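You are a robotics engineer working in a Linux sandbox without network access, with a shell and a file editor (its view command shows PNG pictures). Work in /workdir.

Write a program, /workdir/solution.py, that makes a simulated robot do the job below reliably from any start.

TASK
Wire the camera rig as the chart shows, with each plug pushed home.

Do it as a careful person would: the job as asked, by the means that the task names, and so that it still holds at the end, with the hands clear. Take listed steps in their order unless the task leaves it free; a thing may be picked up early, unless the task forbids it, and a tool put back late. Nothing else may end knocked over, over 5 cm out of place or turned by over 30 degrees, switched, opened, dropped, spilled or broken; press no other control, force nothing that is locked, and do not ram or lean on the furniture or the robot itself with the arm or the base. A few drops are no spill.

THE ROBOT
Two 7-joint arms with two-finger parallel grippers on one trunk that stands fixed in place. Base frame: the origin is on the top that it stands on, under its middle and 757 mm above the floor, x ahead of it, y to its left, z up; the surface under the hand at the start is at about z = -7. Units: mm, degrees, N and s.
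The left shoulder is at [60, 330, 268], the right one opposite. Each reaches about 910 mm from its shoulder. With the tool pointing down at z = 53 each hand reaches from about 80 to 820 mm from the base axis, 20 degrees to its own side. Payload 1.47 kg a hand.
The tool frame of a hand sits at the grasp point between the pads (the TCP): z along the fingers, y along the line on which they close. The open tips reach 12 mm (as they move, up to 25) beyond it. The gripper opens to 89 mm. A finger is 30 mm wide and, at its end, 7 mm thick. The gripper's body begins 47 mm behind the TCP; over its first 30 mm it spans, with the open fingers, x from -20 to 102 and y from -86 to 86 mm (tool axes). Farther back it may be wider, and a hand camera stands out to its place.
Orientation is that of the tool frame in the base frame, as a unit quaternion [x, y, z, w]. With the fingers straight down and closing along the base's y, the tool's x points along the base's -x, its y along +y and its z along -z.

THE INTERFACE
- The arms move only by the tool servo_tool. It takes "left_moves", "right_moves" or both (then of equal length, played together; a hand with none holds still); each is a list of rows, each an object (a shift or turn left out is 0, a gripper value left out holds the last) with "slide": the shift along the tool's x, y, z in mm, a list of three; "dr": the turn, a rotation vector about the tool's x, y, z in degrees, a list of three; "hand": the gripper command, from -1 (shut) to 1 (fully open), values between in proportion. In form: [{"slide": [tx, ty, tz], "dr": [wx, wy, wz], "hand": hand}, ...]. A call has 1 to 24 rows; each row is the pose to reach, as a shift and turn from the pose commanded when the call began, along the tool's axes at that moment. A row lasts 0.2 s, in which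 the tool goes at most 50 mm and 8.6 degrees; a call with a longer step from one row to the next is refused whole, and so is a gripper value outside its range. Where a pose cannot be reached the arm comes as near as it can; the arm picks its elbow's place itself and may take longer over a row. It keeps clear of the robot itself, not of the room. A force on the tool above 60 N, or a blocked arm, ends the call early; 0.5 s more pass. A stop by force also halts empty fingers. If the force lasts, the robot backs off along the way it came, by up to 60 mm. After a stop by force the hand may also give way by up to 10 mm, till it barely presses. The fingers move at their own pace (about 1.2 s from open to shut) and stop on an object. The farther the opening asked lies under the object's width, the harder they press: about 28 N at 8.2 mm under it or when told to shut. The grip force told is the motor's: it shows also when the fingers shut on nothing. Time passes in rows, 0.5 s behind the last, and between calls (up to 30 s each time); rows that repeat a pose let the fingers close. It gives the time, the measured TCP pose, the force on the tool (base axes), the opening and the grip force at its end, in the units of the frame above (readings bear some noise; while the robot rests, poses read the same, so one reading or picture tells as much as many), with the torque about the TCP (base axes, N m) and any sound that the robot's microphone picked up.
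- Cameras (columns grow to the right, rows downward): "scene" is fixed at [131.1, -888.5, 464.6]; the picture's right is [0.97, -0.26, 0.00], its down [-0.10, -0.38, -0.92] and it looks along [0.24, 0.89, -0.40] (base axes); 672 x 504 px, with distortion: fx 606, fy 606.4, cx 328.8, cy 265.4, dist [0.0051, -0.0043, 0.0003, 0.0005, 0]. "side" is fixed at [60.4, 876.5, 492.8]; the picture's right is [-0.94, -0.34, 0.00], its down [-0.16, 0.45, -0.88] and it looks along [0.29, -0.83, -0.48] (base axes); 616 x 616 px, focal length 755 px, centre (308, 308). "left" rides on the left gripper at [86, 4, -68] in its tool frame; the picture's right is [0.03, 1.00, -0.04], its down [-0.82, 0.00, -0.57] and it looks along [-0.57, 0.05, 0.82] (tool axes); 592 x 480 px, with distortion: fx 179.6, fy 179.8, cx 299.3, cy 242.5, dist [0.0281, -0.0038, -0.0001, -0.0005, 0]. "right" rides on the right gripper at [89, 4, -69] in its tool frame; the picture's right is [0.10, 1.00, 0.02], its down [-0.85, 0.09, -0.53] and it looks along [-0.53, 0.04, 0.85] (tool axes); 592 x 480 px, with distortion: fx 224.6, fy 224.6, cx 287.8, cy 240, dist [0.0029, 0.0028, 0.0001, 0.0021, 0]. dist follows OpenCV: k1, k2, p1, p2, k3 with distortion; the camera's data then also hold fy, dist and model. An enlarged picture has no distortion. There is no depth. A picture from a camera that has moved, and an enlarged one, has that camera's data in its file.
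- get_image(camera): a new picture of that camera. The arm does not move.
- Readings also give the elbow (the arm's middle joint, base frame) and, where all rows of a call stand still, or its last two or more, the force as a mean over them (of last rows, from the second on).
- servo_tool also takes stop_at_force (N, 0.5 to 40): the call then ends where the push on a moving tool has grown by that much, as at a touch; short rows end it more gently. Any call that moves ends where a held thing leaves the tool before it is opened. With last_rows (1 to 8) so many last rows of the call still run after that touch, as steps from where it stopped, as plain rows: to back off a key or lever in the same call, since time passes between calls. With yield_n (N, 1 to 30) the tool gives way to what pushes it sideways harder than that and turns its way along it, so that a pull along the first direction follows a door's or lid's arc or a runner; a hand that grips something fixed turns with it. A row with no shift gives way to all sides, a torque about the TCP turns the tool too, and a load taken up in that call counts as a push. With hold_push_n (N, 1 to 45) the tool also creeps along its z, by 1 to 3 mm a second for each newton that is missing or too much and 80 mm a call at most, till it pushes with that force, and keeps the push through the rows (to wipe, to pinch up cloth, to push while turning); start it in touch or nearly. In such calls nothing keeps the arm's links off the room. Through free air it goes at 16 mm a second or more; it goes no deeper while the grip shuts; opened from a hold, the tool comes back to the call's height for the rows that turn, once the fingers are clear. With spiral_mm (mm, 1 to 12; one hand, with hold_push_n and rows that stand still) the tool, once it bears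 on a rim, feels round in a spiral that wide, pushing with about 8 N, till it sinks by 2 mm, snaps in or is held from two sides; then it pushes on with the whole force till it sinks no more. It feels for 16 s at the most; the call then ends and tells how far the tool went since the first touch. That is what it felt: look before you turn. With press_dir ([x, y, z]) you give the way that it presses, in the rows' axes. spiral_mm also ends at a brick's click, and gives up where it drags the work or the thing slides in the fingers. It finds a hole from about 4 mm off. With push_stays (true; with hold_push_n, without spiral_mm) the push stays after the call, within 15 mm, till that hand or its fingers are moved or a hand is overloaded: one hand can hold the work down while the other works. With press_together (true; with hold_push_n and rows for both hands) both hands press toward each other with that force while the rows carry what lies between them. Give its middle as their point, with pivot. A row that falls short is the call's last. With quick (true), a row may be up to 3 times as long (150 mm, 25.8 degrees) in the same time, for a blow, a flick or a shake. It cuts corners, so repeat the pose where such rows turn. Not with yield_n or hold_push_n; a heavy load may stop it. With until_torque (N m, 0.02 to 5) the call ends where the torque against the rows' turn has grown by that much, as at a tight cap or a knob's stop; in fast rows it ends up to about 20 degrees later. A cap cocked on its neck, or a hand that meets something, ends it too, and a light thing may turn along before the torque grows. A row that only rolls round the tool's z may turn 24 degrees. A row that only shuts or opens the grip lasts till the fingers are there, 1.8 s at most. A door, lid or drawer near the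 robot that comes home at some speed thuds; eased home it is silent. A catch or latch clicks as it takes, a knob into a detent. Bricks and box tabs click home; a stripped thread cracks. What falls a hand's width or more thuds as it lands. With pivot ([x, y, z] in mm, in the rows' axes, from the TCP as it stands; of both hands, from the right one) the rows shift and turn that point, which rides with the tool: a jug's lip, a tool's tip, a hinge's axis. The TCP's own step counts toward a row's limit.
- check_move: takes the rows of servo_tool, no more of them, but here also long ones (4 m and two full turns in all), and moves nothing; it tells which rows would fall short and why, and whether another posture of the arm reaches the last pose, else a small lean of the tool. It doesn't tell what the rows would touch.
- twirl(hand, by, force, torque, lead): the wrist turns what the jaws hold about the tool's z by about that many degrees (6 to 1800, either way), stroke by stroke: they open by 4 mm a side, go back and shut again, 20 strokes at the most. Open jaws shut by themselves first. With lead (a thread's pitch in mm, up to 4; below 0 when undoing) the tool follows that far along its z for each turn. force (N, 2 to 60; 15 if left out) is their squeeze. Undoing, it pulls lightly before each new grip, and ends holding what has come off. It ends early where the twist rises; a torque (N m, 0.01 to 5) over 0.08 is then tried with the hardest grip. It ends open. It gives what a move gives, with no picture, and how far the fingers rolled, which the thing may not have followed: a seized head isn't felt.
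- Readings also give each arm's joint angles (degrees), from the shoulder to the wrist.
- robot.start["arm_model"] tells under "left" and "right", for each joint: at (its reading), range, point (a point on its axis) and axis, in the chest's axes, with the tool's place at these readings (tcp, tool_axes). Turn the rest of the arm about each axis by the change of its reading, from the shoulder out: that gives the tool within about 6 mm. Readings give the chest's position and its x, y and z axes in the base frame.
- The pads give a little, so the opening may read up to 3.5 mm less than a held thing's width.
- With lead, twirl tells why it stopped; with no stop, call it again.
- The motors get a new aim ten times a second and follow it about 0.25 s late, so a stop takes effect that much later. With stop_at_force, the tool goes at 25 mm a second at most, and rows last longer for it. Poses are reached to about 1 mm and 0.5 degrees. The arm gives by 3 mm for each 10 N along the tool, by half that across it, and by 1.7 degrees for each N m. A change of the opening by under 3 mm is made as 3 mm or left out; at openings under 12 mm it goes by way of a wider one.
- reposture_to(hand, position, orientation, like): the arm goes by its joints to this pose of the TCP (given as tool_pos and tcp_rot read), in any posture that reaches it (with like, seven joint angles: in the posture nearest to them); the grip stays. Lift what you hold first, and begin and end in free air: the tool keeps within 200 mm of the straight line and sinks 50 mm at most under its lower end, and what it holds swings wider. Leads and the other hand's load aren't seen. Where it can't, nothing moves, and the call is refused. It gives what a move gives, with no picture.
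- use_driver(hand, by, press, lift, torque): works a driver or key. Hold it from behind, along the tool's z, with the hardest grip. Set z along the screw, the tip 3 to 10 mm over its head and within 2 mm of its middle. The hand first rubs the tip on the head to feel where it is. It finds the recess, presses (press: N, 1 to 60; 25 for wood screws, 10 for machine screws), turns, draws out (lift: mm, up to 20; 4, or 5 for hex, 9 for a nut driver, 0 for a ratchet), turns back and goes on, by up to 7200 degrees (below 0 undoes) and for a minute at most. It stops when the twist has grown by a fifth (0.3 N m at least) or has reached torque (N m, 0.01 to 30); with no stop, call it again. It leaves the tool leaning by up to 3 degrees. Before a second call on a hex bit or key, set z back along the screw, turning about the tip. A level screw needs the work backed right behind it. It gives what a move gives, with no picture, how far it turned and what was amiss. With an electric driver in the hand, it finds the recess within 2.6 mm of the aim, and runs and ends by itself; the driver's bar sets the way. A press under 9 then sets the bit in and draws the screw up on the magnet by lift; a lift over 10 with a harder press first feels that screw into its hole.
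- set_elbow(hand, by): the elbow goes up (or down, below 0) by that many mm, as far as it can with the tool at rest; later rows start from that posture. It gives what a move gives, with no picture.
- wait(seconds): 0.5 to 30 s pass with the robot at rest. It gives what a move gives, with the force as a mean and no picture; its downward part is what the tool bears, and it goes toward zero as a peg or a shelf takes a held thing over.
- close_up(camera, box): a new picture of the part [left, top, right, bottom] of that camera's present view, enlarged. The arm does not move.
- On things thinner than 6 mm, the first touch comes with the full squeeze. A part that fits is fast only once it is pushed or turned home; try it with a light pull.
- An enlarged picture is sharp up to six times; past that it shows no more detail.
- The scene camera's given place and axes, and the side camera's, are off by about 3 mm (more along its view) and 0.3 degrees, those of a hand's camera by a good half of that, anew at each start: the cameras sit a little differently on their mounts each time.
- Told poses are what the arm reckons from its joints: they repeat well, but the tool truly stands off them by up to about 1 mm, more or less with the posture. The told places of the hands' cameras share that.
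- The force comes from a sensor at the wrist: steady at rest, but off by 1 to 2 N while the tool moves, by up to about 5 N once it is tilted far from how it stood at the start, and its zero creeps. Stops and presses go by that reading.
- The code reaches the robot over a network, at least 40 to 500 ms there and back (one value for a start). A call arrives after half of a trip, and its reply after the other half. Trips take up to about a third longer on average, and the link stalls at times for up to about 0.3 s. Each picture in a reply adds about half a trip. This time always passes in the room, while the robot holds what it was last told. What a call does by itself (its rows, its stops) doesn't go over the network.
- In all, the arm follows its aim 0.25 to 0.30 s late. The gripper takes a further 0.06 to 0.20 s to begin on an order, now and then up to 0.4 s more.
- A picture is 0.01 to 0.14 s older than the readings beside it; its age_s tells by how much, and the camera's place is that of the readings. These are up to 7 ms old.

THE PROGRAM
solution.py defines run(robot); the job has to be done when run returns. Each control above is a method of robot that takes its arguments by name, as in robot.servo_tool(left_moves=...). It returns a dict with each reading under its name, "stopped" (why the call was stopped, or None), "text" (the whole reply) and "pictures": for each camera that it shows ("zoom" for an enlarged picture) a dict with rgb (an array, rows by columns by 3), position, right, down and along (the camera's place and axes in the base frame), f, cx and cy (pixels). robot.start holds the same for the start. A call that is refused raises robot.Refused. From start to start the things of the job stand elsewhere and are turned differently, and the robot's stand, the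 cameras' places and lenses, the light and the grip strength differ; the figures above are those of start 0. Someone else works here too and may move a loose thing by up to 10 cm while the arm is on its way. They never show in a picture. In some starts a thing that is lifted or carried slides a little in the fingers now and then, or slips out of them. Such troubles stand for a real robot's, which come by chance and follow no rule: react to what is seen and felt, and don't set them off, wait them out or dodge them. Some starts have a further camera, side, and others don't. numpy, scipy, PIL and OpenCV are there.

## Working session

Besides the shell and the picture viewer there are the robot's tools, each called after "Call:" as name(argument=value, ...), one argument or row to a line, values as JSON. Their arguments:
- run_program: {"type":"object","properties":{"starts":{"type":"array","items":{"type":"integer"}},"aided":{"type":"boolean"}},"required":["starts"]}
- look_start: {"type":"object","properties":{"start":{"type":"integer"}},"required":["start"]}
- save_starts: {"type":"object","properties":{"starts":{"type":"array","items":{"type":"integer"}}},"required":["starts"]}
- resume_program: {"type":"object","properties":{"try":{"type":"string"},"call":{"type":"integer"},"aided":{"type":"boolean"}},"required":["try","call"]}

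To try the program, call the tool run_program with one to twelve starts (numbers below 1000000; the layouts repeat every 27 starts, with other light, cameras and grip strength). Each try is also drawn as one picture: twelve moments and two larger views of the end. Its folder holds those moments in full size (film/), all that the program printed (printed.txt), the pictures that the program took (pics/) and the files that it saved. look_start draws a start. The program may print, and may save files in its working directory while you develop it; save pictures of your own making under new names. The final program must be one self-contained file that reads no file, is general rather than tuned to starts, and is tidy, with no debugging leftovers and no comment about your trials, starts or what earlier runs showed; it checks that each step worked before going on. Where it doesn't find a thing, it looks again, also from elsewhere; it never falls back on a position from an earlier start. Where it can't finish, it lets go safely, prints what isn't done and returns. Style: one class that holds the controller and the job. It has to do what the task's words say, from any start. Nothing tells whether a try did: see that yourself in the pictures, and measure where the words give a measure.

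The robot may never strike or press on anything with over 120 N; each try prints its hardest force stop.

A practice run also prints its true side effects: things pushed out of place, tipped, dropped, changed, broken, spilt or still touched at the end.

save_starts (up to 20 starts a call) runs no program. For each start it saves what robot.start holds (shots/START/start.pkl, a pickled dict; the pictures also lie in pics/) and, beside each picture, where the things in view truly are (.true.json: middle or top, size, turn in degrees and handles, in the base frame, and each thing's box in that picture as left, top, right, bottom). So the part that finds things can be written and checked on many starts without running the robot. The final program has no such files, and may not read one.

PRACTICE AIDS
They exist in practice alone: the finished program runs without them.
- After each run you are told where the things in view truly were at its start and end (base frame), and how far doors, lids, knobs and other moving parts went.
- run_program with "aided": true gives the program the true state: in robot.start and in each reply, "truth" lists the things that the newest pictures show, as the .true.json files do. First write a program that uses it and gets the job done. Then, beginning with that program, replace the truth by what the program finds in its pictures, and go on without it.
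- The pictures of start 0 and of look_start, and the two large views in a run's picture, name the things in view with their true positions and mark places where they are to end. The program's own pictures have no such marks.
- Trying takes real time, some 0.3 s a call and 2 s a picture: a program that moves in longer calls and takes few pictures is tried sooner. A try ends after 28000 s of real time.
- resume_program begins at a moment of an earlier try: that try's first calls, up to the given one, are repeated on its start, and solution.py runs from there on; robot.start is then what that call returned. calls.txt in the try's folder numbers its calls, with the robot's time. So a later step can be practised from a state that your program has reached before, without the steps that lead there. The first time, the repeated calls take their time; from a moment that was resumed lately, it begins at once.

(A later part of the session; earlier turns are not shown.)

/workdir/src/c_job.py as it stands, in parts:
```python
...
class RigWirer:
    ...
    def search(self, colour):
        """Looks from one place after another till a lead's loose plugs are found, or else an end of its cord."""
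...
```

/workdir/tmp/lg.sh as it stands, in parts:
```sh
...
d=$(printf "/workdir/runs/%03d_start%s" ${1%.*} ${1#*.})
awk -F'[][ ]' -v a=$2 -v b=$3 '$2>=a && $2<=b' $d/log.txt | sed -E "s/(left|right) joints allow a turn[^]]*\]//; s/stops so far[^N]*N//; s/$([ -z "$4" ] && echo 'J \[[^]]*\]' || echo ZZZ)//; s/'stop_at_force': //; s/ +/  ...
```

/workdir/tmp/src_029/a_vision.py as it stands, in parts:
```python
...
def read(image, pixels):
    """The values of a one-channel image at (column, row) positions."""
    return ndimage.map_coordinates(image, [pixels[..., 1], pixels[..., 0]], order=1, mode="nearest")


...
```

View /workdir/tmp/a.png

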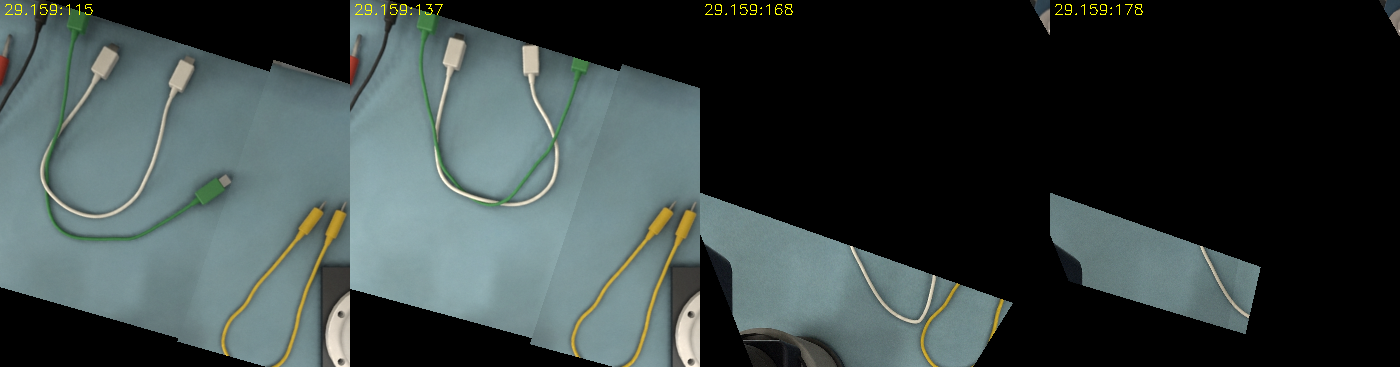

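```bash
cd /workdir && grep -E "^\[(14[6-9]|19[3-9]|20[0-2]) " runs/029_start159/log.txt | grep -v free_pl| sed -E "s/'stop_at_force': //; s/, / /g; s/ +/ /g; s/left hand out of reach approached as far as the arm can//" | cut -c1-200; cat > tmp/t55.py <<'E'
import glob,re,numpy as np
# where did a hand stand near the other shoulder, and was it blocked there?
R=[]
for run in sorted(glob.glob('/workdir/runs/0[12]*')):
    try: L=open(run+'/log.txt').read().split('\n')
    except: continue
    J={}
    for l in L:
        m=re.search(r'   \. ([lr]) .*?(\[[-0-9., ]+\]) F',l)
        if not m: continue
        h=m.group(1); p=np.array(eval(m.group(2))); s=1 if h=='l' else -1; j=re.search(r'J (\[.*?\])',l)
        if j: J[h]=eval(j.group(1))
        d=np.hypot(p[0]-60,s*p[1]+330); b='other arm' in l
        if d<250 or b: R.append((run[14:],h,round(p[0]/10)*10,round(s*p[1]/10)*10,round(p[2]/20)*20,round(d/5)*5,b,tuple(J.get('r' if h=='l' else 'l',[])[:3])))
seen=set()
for r in R:
    k=r[:4]+r[6:7]
    if k in seen or (not r[6] and r[4]<130): continue
    seen.add(k); print(*r)
E
python tmp/t55.py | cut -c1-80 | head -70
```

```text
[146 317] . l 17 {6.0} [87.0 -153.2 26.3] F [0.4 0.5 -0.6] w 3.2 28.1 J [48 28 38 124 -30 36 -92]
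[147 319] . l 1 [87.2 -153.1 26.3] F [-0.1 0.2 -0.6] w 20.0 0.0 J [48 28 38 124 -30 36 -92]
[148 323] . l 17 {np.float64(6.0)} [86.4 -153.2 104.8] F [-0.2 0.1 -0.6] w 20.0 0.1 J [41 18 47 123 -18 46 -100] : row 8 (row 8: the arm would meet the other arm; shor
[149 324] . l 22 [86.5 -153.2 105.9] F [0.1 0.4 -0.6] w 20.0 0.1 J [41 18 47 123 -18 46 -100] : row 1 (row 1: the arm would meet the other arm; shor
[193 370] . l 9 [86.4 -153.1 105.8] F [0.1 0.4 -0.7] w 20.0 0.0 J [41 18 47 123 -18 46 -100] : row 1 (row 1: the arm would meet the other arm; shor
[194 371] . l 22 [86.4 -153.1 105.8] F [0.0 0.7 -0.6] w 20.0 0.0 J [41 18 47 123 -18 46 -100] : row 1 (row 1: the arm would meet the other arm; shor
[195 372] . l 22 [86.4 -153.1 105.8] F [0.0 0.5 -0.5] w 20.0 0.1 J [41 18 47 123 -18 46 -100] : row 1 (row 1: the arm would meet the other arm; shor
[196 373] . l 22 [86.4 -153.1 105.8] F [-0.2 0.6 -0.6] w 20.0 0.1 J [41 18 47 123 -18 46 -100] : row 1 (row 1: the arm would meet the other arm; shor
[197 375] . r 0 [278.1 -589.6 281.0] F [-0.2 0.0 0.4] w 28.3 0.1 J [24 -54 -51 131 -39 90 -131]
[198 378] . l 15 [83.0 -146.4 142.2] F [-0.2 0.4 -0.7] w 20.0 0.0 J [45 10 44 123 -10 50 -53] : row 10 (row 10: the arm would meet the other arm; sh
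[199 379] . l 7 [83.0 -146.4 142.2] F [-0.1 0.4 -0.4] w 20.0 0.1 J [45 10 44 123 -10 50 -53] : row 1 (row 1: the arm would meet the other arm; shor
[200 380] . l 7 [83.0 -146.4 142.2] F [-0.3 0.5 -0.5] w 20.0 0.1 J [45 10 44 123 -10 50 -53] : row 1 (row 1: the arm would meet the other arm; shor
[201 381] . r 0 [278.9 -589.5 281.6] F [-0.2 -0.2 0.2] w 28.3 0.0 J [38 -69 -52 129 -50 103 -121]
[202 382] . l 7 [82.0 -146.4 142.3] F [-0.1 0.4 -0.5] w 20.0 0.1 J [45 10 44 123 -10 50 -48] : row 2 (row 2: the arm would meet the other arm; shor
010_start10 l 220 -220 140 195 False (14, -44, -47)
010_start10 l 210 -260 140 170 False (14, -44, -47)
010_start10 l 160 -260 140 120 True (14, -44, -47)
010_start10 l 160 -260 140 120 False (14, -44, -47)
010_start12 l 230 -230 140 200 False (-2, -36, -38)
010_start12 l 180 -270 140 130 True (-2, -36, -38)
010_start12 l 180 -270 140 135 False (-2, -36, -38)
010_start13 r 260 -210 160 230 False (27, -56, -52)
010_start13 r 260 -320 140 195 False (27, -56, -52)
010_start13 r 180 -350 140 125 False (27, -56, -52)
010_start14 l 240 -210 160 215 False (44, -75, -52)
010_start14 l 240 -290 140 180 False (44, -75, -52)
010_start14 l 220 -310 140 165 False (44, -75, -52)
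010_start14 l 240 -220 160 210 False (44, -75, -52)
010_start14 l 230 -290 140 180 False (44, -75, -52)
010_start14 l 210 -310 140 150 False (44, -75, -52)
012_start18 r 230 -200 140 215 False (-8, -33, -34)
016_start24 l 70 -150 140 180 False (20, -50, -50)
016_start24 l 80 -110 140 220 False (20, -50, -50)
016_start24 l 180 -220 140 160 False (20, -50, -50)
016_start24 l 240 -170 140 240 False (20, -50, -50)
016_start24 l 170 -210 140 165 False (20, -49, -50)
016_start24 l 170 -200 140 165 True (20, -49, -50)
016_start24 l 170 -190 140 170 False (20, -49, -50)
016_start24 l 220 -280 140 165 False (20, -49, -50)
017_start32 l 240 -210 140 220 False (36, -67, -52)
017_start37 l 210 -200 140 200 False (6, -40, -42)
017_start37 l 210 -240 140 175 False (6, -40, -42)
017_start37 l 290 -230 140 250 False (6, -40, -42)
017_start39 l 230 -230 140 195 False (-7, -33, -34)
017_start40 r 240 -240 160 205 False (52, -84, -49)
017_start40 r 230 -310 140 175 False (52, -84, -49)
017_start40 l 210 -210 140 190 False (37, -67, -53)
017_start51 l 70 -150 140 180 False (21, -50, -50)
017_start51 l 70 -100 140 235 False (21, -50, -50)
017_start51 l 170 -210 140 160 False (21, -51, -50)
017_start51 l 240 -160 140 240 False (21, -51, -50)
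017_start51 l 180 -120 160 245 False (21, -50, -51)
017_start51 l 190 -120 160 240 False (21, -50, -51)
017_start51 l 190 -130 160 240 False (21, -50, -51)
017_start51 l 180 -110 160 245 False (21, -51, -50)
017_start51 l 170 -110 160 245 False (27, -56, -52)
017_start51 l 170 -120 160 240 False (34, -63, -53)
017_start51 l 180 -130 160 240 False (34, -63, -53)
017_start54 r 190 -230 140 165 False (-2, -36, -37)
017_start54 r 210 -150 140 235 False (-2, -36, -37)
017_start54 r 190 -230 140 165 True (-2, -36, -37)
017_start54 r 220 -190 140 205 False (27, -56, -52)
017_start54 r 220 -200 140 205 False (27, -56, -52)
018_start37 l 210 -200 140 200 False (7, -40, -44)
018_start37 l 210 -240 140 180 False (7, -40, -44)
018_start37 r 200 -220 140 180 False (20, -50, -49)
018_start37 r 190 -220 140 175 False (20, -50, -49)
018_start37 r 230 -210 160 210 False (20, -50, -49)
018_start37 r 230 -280 140 175 False (20, -50, -49)
018_start40 r 240 -230 160 205 False (-6, -34, -35)
018_start40 r 230 -310 140 175 False (-6, -34, -35)
018_start40 r 250 -180 140 240 False (-6, -34, -35)
019_start42 l 360 -70 160 395 True (46, -21, -18)
019_start45 r 240 -200 160 220 False (-6, -34, -35)
019_start51 l 80 -150 140 185 True (3, -38, -41)
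019_start51 l 70 -140 140 185 True (4, -38, -41)
019_start51 l 60 -140 140 185 True (3, -38, -41)
019_start51 l 70 -150 140 185 True (3, -38, -41)
019_start51 l 60 -150 140 185 True (9, -40, -45)
019_start51 l 60 -150 140 180 False (14, -46, -47)
019_start51 l 70 -100 140 235 False (14, -46, -47)
019_start51 l 130 -160 140 185 False (14, -45, -47)
019_start51 l 100 -110 140 220 False (14, -45, -47)
019_start51 l 140 -170 140 185 False (15, -45, -48)
```

```bash
cd /workdir && wc -l src/*.py && cat src/c_job.py | sed -n 1,420p
```

```text
  548 src/a_vision.py
  223 src/b_plan.py
  791 src/c_job.py
   99 src/z_debug.py
 1661 total


# ------------------------------------------------------------------------------------ the job

class RigWirer:
    """Drives the robot and does the job."""

    def __init__(self, robot):
        self.robot = robot
        self.reading = robot.start
        self.first_views = {hand: make_view(robot.start["pictures"][hand], *self.tool(hand)) for hand in HANDS}
        self.mounts = {hand: np.zeros(6) for hand in HANDS}
        self.origin, self.yaw, self.scale = np.zeros(3), 0.0, 1.0
        self.colours = ()
        self.sockets = []
        self.phantoms = []
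        self.misses = []
        self.goes = 0
        self.snapped = False
        self.pops = 0

    # Readings and motion.

    def tool(self, hand):
        return (np.array(self.reading[f"{hand}_tool_pos"], float),
                Rotation.from_quat(self.reading[f"{hand}_tcp_rot"]).as_matrix())

    def joints(self, hand):
        return list(self.reading[f"{hand}_joint angles"])

    def pose(self, hand):
        tcp, tool = self.tool(hand)
        wrist = heading(tcp[:2] - SHOULDER[hand]) + SIDE[hand] * (self.joints(hand)[6] + 180)
        return wound(make_pose(tcp, *angles(tool @ FINGERS_DOWN)), wrist)

    def force(self, hand):
        """The force on the tool, in the rig's axes."""
        return np.array(self.reading[f"{hand}_ft_force"]) @ turn(self.yaw)

    def opening(self, hand):
        return self.reading[f"{hand}_gripper_width"]

    def is_holding(self, hand):
        return self.opening(hand) > 1.0 and self.reading[f"{hand}_gripper_force"] > 8.0

    def has(self, hand, *widths):
        """Whether the fingers have stopped on something of one of these widths."""
        return any(abs(self.opening(hand) - width * self.scale) < 1.8 for width in widths)

    def ask(self, control, **arguments):
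        """Calls one of the robot's controls and listens for plugs that go home or come out."""
        reply = getattr(self.robot, control)(**arguments)
        sounds = " ".join(line for line in reply["text"].splitlines() if line.startswith("heard"))
        self.snapped = sounds.rfind("snap") > sounds.rfind("pop") or self.snapped
        self.pops += sounds.count("pop")
        return reply

    def servo(self, hand, rows, **options):
        self.reading = self.ask("servo_tool", **{f"{hand}_moves": rows}, **options)

    def rows(self, hand, poses):
        tcp, tool = self.tool(hand)
        return [{"slide": ((pose[:3] - tcp) @ tool).tolist(),
                 "dr": Rotation.from_matrix(tool.T @ turn(*pose[3:]) @ FINGERS_DOWN).as_rotvec(degrees=True).tolist()}
                for pose in poses]

    def move(self, hand, *goals, pace=38.0, **options):
        """Goes through the goals and tells whether the hand got to the last one."""
        path = [self.pose(hand)]
        for goal in goals:
            path += waypoints(hand, path[-1], goal, pace)
        for first in range(1, len(path), 22):
            self.servo(hand, self.rows(hand, path[first:first + 22]), **options)
            off = self.pose(hand) - path[first:first + 22][-1]
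            if self.reading["stopped"] or np.linalg.norm(off[:3]) > 4 or np.linalg.norm(off[3:]) > 1.0:
                return not self.reading["stopped"] and np.abs(self.pose(hand) - path[-1]).max() < 3
        return True

    def can_reach(self, hand, *poses):
        return "fall short" not in self.ask("check_move", **{f"{hand}_moves": self.rows(hand, poses)})["text"]

    def set_fingers(self, hand, opening):
        self.servo(hand, [{"hand": float(np.clip(2 * opening / FULL_OPENING - 1, -1, 1))}])

    def lift_clear(self, hand):
        """Lifts the open fingers out of the leads; a cord that is caught on them is slackened or twisted off."""
        for attempt, limit in enumerate(DRAG_FORCE * np.array([1, 1, 1, 2, 3, 5])):
            out = self.pose(hand) - np.r_[20 * self.tool(hand)[1][:, 2], 0, 0, 0]
            self.move(hand, out, at_height(out, max(out[2], self.origin[2] + FREE_HEIGHT)), pace=12.0,
                      stop_at_force=limit)
            if not self.reading["stopped"]:
                return
            depth, _, height = self.in_rig(self.pose(hand)[:3])
            slack = self.toward_rig(self.pose(hand), np.clip(-depth - 60, 0, 30))
            if height > 125:
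                slack += [0, 0, -20, SIDE[hand] * 50 * (-1) ** attempt, 0, 0]
            self.move(hand, slack, pace=10.0, stop_at_force=SNAG_FORCE)

    def reposture(self, hand, upper_joints):
        """Gives a raised arm the posture that comes nearest to these angles of its three upper joints."""
        with suppress(self.robot.Refused):
            self.reading = self.ask("reposture_to", hand=hand, position=list(self.reading[f"{hand}_tool_pos"]),
                                    orientation=list(self.reading[f"{hand}_tcp_rot"]),
                                    like=[*upper_joints, *self.joints(hand)[3:]])

    def ease_elbow(self, hand):
        """Swings an upper arm aside that stands upright and twisted, where the hand would move in jerks."""
        over = self.reading[f"{hand}_elbow"][2] - ELBOW_HEIGHT
        if over > 20 and abs(self.joints(hand)[2]) > 40:
            with suppress(self.robot.Refused):
                self.reading = self.ask("set_elbow", hand=hand, by=-over)

    def unwind(self, hand):
        """Takes a hand high up and off the rig, and gives its arm the plain posture there."""
        raised = at_height(self.pose(hand), max(self.pose(hand)[2], self.origin[2] + 2 * HOVER_HEIGHT))
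        self.move(hand, raised, self.off_rig(raised, 110))
        if self.pose(hand)[2] > self.origin[2] + FREE_HEIGHT:
            self.reposture(hand, (0, 0, 0))

    def travel(self, hand, goal):
        """Takes an empty hand over everything on the table to a pose, and tells whether it got there."""
        high = self.origin[2] + HOVER_HEIGHT
        for attempt in range(3):
            over = [at_height(pose, high) for pose in (self.pose(hand), goal) if pose[2] < high - 5]
            arrived = self.move(hand, *over, goal)
            if self.reading["stopped"]:
                self.lift_clear(hand)
            elif attempt == 0 and np.any(np.abs(self.joints(hand)[:3]) > WOUND_UP):
                self.unwind(hand)
            elif arrived:
                return True
        return False

    def park(self, hand):
        aside = make_pose([280, SIDE[hand] * 590, 280], SIDE[hand] * 60)
        if np.linalg.norm(self.pose(hand)[:3] - aside[:3]) > 20:
            self.travel(hand, aside)
        return distance(self.pose(hand), aside) < 100

    def bring(self, hand, goal):
        """Takes a hand to a pose, once the other arm is out of its way."""
        other = OTHER[hand]
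        if not self.park(other):
            return False
        if stretch(other, goal) < ARM_ROOM + 60 and self.joints(other)[0] < ELBOW_OUT[0] - 20:
            self.reposture(other, ELBOW_OUT)
        return self.travel(hand, goal)

    # Looking.

    def picture(self, hand, points=None):
        """A view from a hand's camera, enlarged on the points if any are given."""
        tcp, tool = self.tool(hand)
        if points is None:
            picture = self.ask("get_image", camera=hand)["pictures"][hand]
        else:
            first = self.first_views[hand]
            pixels = project(first, first.tcp + (points - tcp) @ tool @ first.tool.T)
            size = np.array(first.rgb.shape[1::-1]) - 1
            low = np.clip(pixels.min(0), 0, size - 30)
            box = np.r_[low, np.clip(pixels.max(0), low + 30, size)].round().astype(int).tolist()
            picture = self.ask("close_up", camera=hand, box=box)["pictures"]["zoom"]
        return remount(make_view(picture, tcp, tool), self.mounts[hand])

    def from_rig(self, points):
        return self.origin + np.asarray(points, float) @ turn(self.yaw).T

    def in_rig(self, points):
        return (points - self.origin) @ turn(self.yaw)

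    def rig_pose(self, depth, across, height, pitch=0.0):
        return make_pose(self.from_rig([depth, across, height]), self.yaw, pitch)

    def is_mat(self, points):
        """Which points lie on the free mat between the rig and the robot's feet."""
        x, y = points[..., 0], points[..., 1]
        beside_foot = np.abs(np.abs(y) - SHOULDER["left"][1]) > 90
        return (self.in_rig(points)[..., 0] < -4) & ((x > 150) | beside_foot & (x > 40) & (np.hypot(x, y) > 85))

    def find_rig(self):
        """Finds the rig roughly, from high above."""
        for ahead, aside, height in ((440, 180, 350), (390, 150, 400), (480, 230, 380)):
            for hand in sorted(HANDS, key=lambda hand: SIDE[hand] * self.pose(hand)[1]):
                self.move(hand, make_pose([ahead, SIDE[hand] * aside, height], 0, 10))
            score, origin, yaw = rough_rig([self.picture(hand) for hand in HANDS])
            if score > 0.7:
                self.origin, self.yaw = origin, yaw
                return True
        return False

    def calibrate(self, hand):
        """Finds how the hand's camera sits, from its open fingers against the mat."""
        for depth, across in ((-160, 240), (-130, 330), (-200, 170)):
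            self.move(hand, self.rig_pose(depth, SIDE[hand] * across, 200, -20))
            tcp, tool = self.tool(hand)
            view = self.picture(hand, tcp + lattice([-17, 17], [-56, 56], [-20, 16]) @ tool.T)
            error = mount_error(view, self.opening(hand))
            if error is not None:
                self.mounts[hand] = error
                return

    def read_chart(self):
        """Reads which lead goes in which row, through the open fingers."""
        strip = np.array([[[80 + 0.35 * z, y, z] for y in span(16, 2)] for z in np.arange(380, 125, -1.5)])
        for depth, height in ((-90, 290), (-140, 250)):
            for hand in HANDS:
                self.bring(hand, self.rig_pose(depth, 0, height, 25))
                points = self.from_rig(strip)
                self.colours = chart_colours(self.picture(hand, points.reshape(-1, 3)), points)
                if self.colours:
                    return True
        return False

    def face_views(self, hand, stands, across, back):
        """Views of a stretch of the rig's face from two places in front of it."""
        views = []
        for stand in stands:
            self.move(hand, self.rig_pose(-70 - back, SIDE[hand] * stand, 95 + back, 20))
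            views.append(self.picture(hand, self.from_rig(lattice([0], SIDE[hand] * np.array(across), [5, 60]))))
        return views

    def measure_side(self, hand):
        """Measures the controller's sockets and those of the devices on this hand's side."""
        self.park(OTHER[hand])
        for back in (0, 15, 30):
            ports = fit_ports(self.face_views(hand, (-45, 65), (-130, 130), back), self.origin, self.yaw)
            if ports:
                break
        else:
            return
        self.origin, self.yaw, self.scale = ports.places.mean(0) - SOCKET_HEIGHT * UP, ports.yaw, ports.scale
        devices = {row: None for row, place in enumerate(DEVICE_PLACES) if SIDE[hand] * place > 0}
        for back in (0, 15, 30):
            missing = [row for row, place in devices.items() if place is None]
            views = self.face_views(hand, (240 - back, 350), (170, 420), back) if missing else []
            for row in missing:
                guess = self.from_rig([0, DEVICE_PLACES[row], SOCKET_HEIGHT])
                devices[row] = fit_device_socket(views, guess, turn(self.yaw) * self.scale, SOCKET_KINDS[row])
        for row, place in devices.items():
            if place is not None:
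                self.sockets += [Record(name=names[row], colour=self.colours[row], place=where, filled=False)
                                 for names, where in ((DEVICE_NAMES, place), (PORT_NAMES, ports.places[row]))]

    def overview(self, hand, aside=150.0, depth=-120.0):
        """A plan of the mat on this hand's side, without the plugs that are home."""
        middle = self.in_rig(np.array([self.from_rig([depth, 0, 0])[0], 0, 0]))[1]
        self.bring(hand, self.rig_pose(depth, middle + SIDE[hand] * aside, 380, -9))
        edges = middle + SIDE[hand] * np.array([[-170, 230], [190, 600]])
        views = [self.picture(hand, self.from_rig(lattice([depth - 220, depth + 110], across, [0])))
                 for across in edges]
        plan = make_plan(views, self.origin + BODY_HEIGHT / 2 * UP, self.yaw, (depth - 280, 0),
                         (edges.min(), edges.max()), 0.8, self.is_mat)
        for socket in self.sockets:
            if socket.filled:
                erase(plan.shares[socket.colour], plan, flat(on_plan(plan, self.home_pose(socket))), -30, 20, 14)
        return plan

    def loose_plugs(self, plan, colour):
        """What looks like a lead's loose plugs in a plan, each with the run of its cord."""
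        shunned = [plug.pose for plug in self.phantoms if plug.colour == colour]
        plugs = [plug for plug in find_plugs(plan, colour, self.scale)
                 if plug.score > 1.2 or all(distance(plug.pose, pose) > 12 for pose in shunned)]
        for plug in plugs:
            plug.cord = trace_cord(plug)
            plug.score -= 0.2 * ramp(len(plug.cord), 12, 4)
        return sorted(plugs, key=lambda plug: -plug.score)[:len(self.open_sockets(colour))]

    def hidden_plugs(self, plan, colour):
        """Stand-ins for a lead's loose plugs, at those ends of its cord that lead to no filled socket."""
        seated = [on_plan(plan, self.home_pose(socket)) for socket in self.filled_sockets(colour)]
        ends = sorted(cord_ends(plan, colour), key=lambda end: -sum(distance(end.pose, pose) for pose in seated))
        return ends[:2 - len(seated)]

    def stand_in(self, plug):
        """The nearest end of the cord that shows of a stuck plug's lead, by which it may be drawn out."""
        ends = self.hidden_plugs(self.overview(near_hand(plug.pose)), plug.colour)
        return min(ends, key=lambda end: distance(end.pose, plug.pose), default=plug)

    def search(self, colour):
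        """Looks from one place after another till a lead's loose plugs are found, or else an end of its cord."""
        sockets, plugs, plans = self.open_sockets(colour), [], []
        near = near_hand(self.in_rig(sockets[0].place))
        for aside, depth in ((150, -120), (40, -220), (380, -100)):
            for hand in (near, OTHER[near]):
                plans.append(self.overview(hand, aside, depth))
                for plug in self.loose_plugs(plans[-1], colour):
                    if all(distance(old.pose, plug.pose) > 11 or old.score < plug.score for old in plugs):
                        plugs = [old for old in plugs if distance(old.pose, plug.pose) > 11] + [plug]
                plugs = sorted(plugs, key=lambda plug: -plug.score)[:len(sockets)]
                if len(plugs) == len(sockets) and plugs[-1].score > 0.95:
                    return plugs
            if len(plugs) == len(sockets) and plugs[-1].score > 0.8:
                return plugs
        ends = [end for plan in plans if not plugs for end in self.hidden_plugs(plan, colour)]
        return plugs or sorted(ends, key=lambda end: -self.in_rig(end.pose[:3])[0] - CORD_STEP * len(end.cord))[:1]

    def view_of(self, hand, pose):
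        return self.picture(hand, pose[:3] + lattice([-85, 60], [-50, 50], [0]) @ turn(pose[3]).T)

    def close_plan(self, view, pose):
        level = at_height(pose, self.origin[2] + BODY_HEIGHT / 2)
        return make_plan([view], level[:3], pose[3], (-100, 75), (-80, 80), 0.5, self.is_mat)

    def close_look(self, hand, plug):
        """The plug under the hand as it lies now, exactly and with what is round it; None if it isn't there."""
        views = [self.view_of(hand, plug.pose)]
        self.move(hand, min((shifted(self.pose(hand), left=side) for side in (-80, 80)),
                            key=lambda pose: strain(hand, pose) + self.in_rig(pose[:3])[0] / 200))
        views.append(self.view_of(hand, plug.pose))
        plan = self.close_plan(views[0], plug.pose)
        near = [other for other in find_plugs(plan, plug.colour, self.scale) if distance(other.pose, plug.pose) < 25]
        for guess in sorted(near, key=lambda other: distance(other.pose, plug.pose))[:1] + [plug]:
            fit = fit_loose_plug(views, PLUGS[plug.colour], self.scale, guess.pose)
            if fit.seen > 0.34:
                if abs(fit.pose[4]) < 4 and fit.pose[2] < plan.corner[2] + 2.5:
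                    fit.pose[:5] = on_plan(plan, fit.pose)[:5]
                if abs(fit.pose[5]) < 6 or PLUGS[plug.colour].round:
                    fit.pose[5] = 0.0
                exact = Record(colour=plug.colour, pose=fit.pose, plan=plan)
                exact.cord = trace_cord(exact)
                return exact
        return None

    def look_in_hand(self, way, kind):
        """The held plug's tip in the hand's axes, and its pitch; None if it doesn't sit well."""
        pose = self.pose(way.hand)
        axes = turn(*pose[3:])
        guess = make_pose(pose[:3] + axes @ way.middle, *pose[3:])
        view = self.picture(way.hand, guess[:3] + lattice([-40, 60], [-15, 15], [0]) @ axes.T)
        trials = lattice(span(14, 1), [0], span(4, 2), [0], span(33, 3), [0])
        trials[:, 2] += GRIP_BACK * np.sin(np.radians(trials[:, 4]))
        fit = fit_plug([view], kind, self.scale, guess, trials, np.array([4, 0.5, 1.0, 1, 8, 2]), held=True)
        middle, pitch = (fit.pose[:3] - pose[:3]) @ axes, fit.change[4]
        tip = middle + turn(*fit.change[3:])[:, 0] * (BODY_LENGTH / 2 + kind.pin) * self.scale
        well = fit.seen > 0.35 and -20 < pitch < 10 and 3 < middle[0] < 20 and self.has(way.hand, kind.width)
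        return Record(tip=tip, pitch=pitch) if well else None

    def gap(self, socket):
        """How far a plug stands out of its socket, as seen from above; None if it doesn't show."""
        home, kind = self.home_pose(socket), PLUGS[socket.colour]
        hand, seat = self.hand_for(socket)
        self.bring(hand, at_height(seat, self.origin[2] + HOVER_HEIGHT))
        view = self.picture(hand, home[:3] + lattice([-60, 20], [-30, 30], [0]) @ turn(self.yaw).T)
        fit = fit_plug([view], kind, self.scale, home, lattice(np.arange(-kind.pin, 4), span(2, 1), *[[0]] * 4),
                       np.array([10, 2, 0.3, 2, 1, 2]))
        return -fit.change[0] if fit.seen > 0.28 else None

    # Choosing how to take a plug.

    def open_sockets(self, colour):
        """A lead's sockets that have no plug yet, from right to left."""
        return sorted((socket for socket in self.sockets if socket.colour == colour and not socket.filled),
                      key=lambda socket: self.in_rig(socket.place)[1])

    def filled_sockets(self, colour):
        return [socket for socket in self.sockets if socket.colour == colour and socket.filled]

    def missed(self, colour, place, by_cord=False):
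        """How often a lead's plug, or its cord, could not be taken near a place."""
        return sum(miss.colour == colour and (miss.part == "cord") == by_cord
                   and distance(miss.place, place) < (15 if by_cord else 45) for miss in self.misses)

    def note_miss(self, plug, part, place):
        self.misses.append(Record(colour=plug.colour, part=part, place=place, lying=plug.pose))

    def is_stuck(self, plug):
        """Whether a plug has stayed where it is through two goes."""
        return sum(miss.colour == plug.colour and distance(miss.lying, plug.pose) < 45 for miss in self.misses) > 1

    def slack(self, colour, place, behind):
        """The length that a lead has to spare with a point that far behind its loose plug at the place."""
        return CORD_LENGTH - behind - sum(distance(place, socket.place) for socket in self.filled_sockets(colour))

    def home_pose(self, socket):
        return shifted(make_pose(socket.place, self.yaw), -BODY_LENGTH / 2 * self.scale)

    def seat_pose(self, socket, like):
        """The hand's pose with a well held plug home in the socket, wound like the given pose."""
        return wound(shifted(self.home_pose(socket), -GRIP_BACK, up=GRIP_HEIGHT - BODY_HEIGHT / 2), like[3])

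    def hand_for(self, socket):
        """The hand on a socket's side of the rig, and its pose for the plug in that socket."""
        return near_hand(socket.place), self.seat_pose(socket, self.home_pose(socket))

    def on_mat(self, pose, opening):
        """The pose at the height at which the hand all but touches the mat."""
        return shifted(pose, up=self.origin[2] + GRIP_HEIGHT - TIP_REACH - hand_outline(pose, opening)[:, 2].min())

    def body_grip(self, lying):
        """The hand's pose for the body of a plug, tilted as that is; one on its side is taken by its faces."""
        roll = lying[5] if abs(lying[5]) < 65 else lying[5] - 90 * np.sign(lying[5])
        tilt = lying[3], np.clip(lying[4], -25, 15), np.clip(roll, -45, 45)
        ahead, _, up = turn(*tilt).T
        pose = make_pose(lying[:3] - GRIP_BACK * ahead + (GRIP_HEIGHT - BODY_HEIGHT / 2 - 2) * up, *tilt)
        pose[:3] += up / up[2] * max(0.0, self.on_mat(pose, USB.width)[2] - pose[2])
        return pose

    def corner_grip(self, lying):
        """The pose of a hand that leans ahead, to get at a plug near the robot with its fingers' corners."""
        return self.on_mat(make_pose(lying[:3], lying[3], LEAN), 0)

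    def cord_grip(self, cord):
        return make_pose([*cord[:2], self.origin[2] + TIP_REACH], cord[2])

    def clears_rig(self, pose, opening):
        """Whether the hand can come straight down to a pose, past the rig and the seated plugs."""
        depth, across, height = self.in_rig(hand_outline(pose, opening)).T
        hit = (depth > -5) & (height < 88) | (depth > 15) & (np.abs(across) > 250) & (height < 118)
        for socket in self.sockets:
            if socket.filled:
                reach = np.where(depth > -BODY_LENGTH - 4, PLUGS[socket.colour].width / 2 + 2, 5)
                hit |= (depth > -45) & (np.abs(across - self.in_rig(socket.place)[1]) < reach) & (height < 42)
        return not hit.any()

    def ways_to_take(self, plug, socket):
        """Ways to take a plug, best first: by its body, by a corner, or by its cord to get it into the clear."""
        strangers, under = clutter(plug.plan, plug, plug.cord), buried(plug)
        hemmed_in = len(under) or covered(strangers, plug.plan, flat(plug.pose), -30, 20, (-20, 20)) > 30
        misses = self.missed(plug.colour, plug.pose)
        trouble = 13 * is_overlaid(plug) + misses * (12 if hemmed_in else 6)
```

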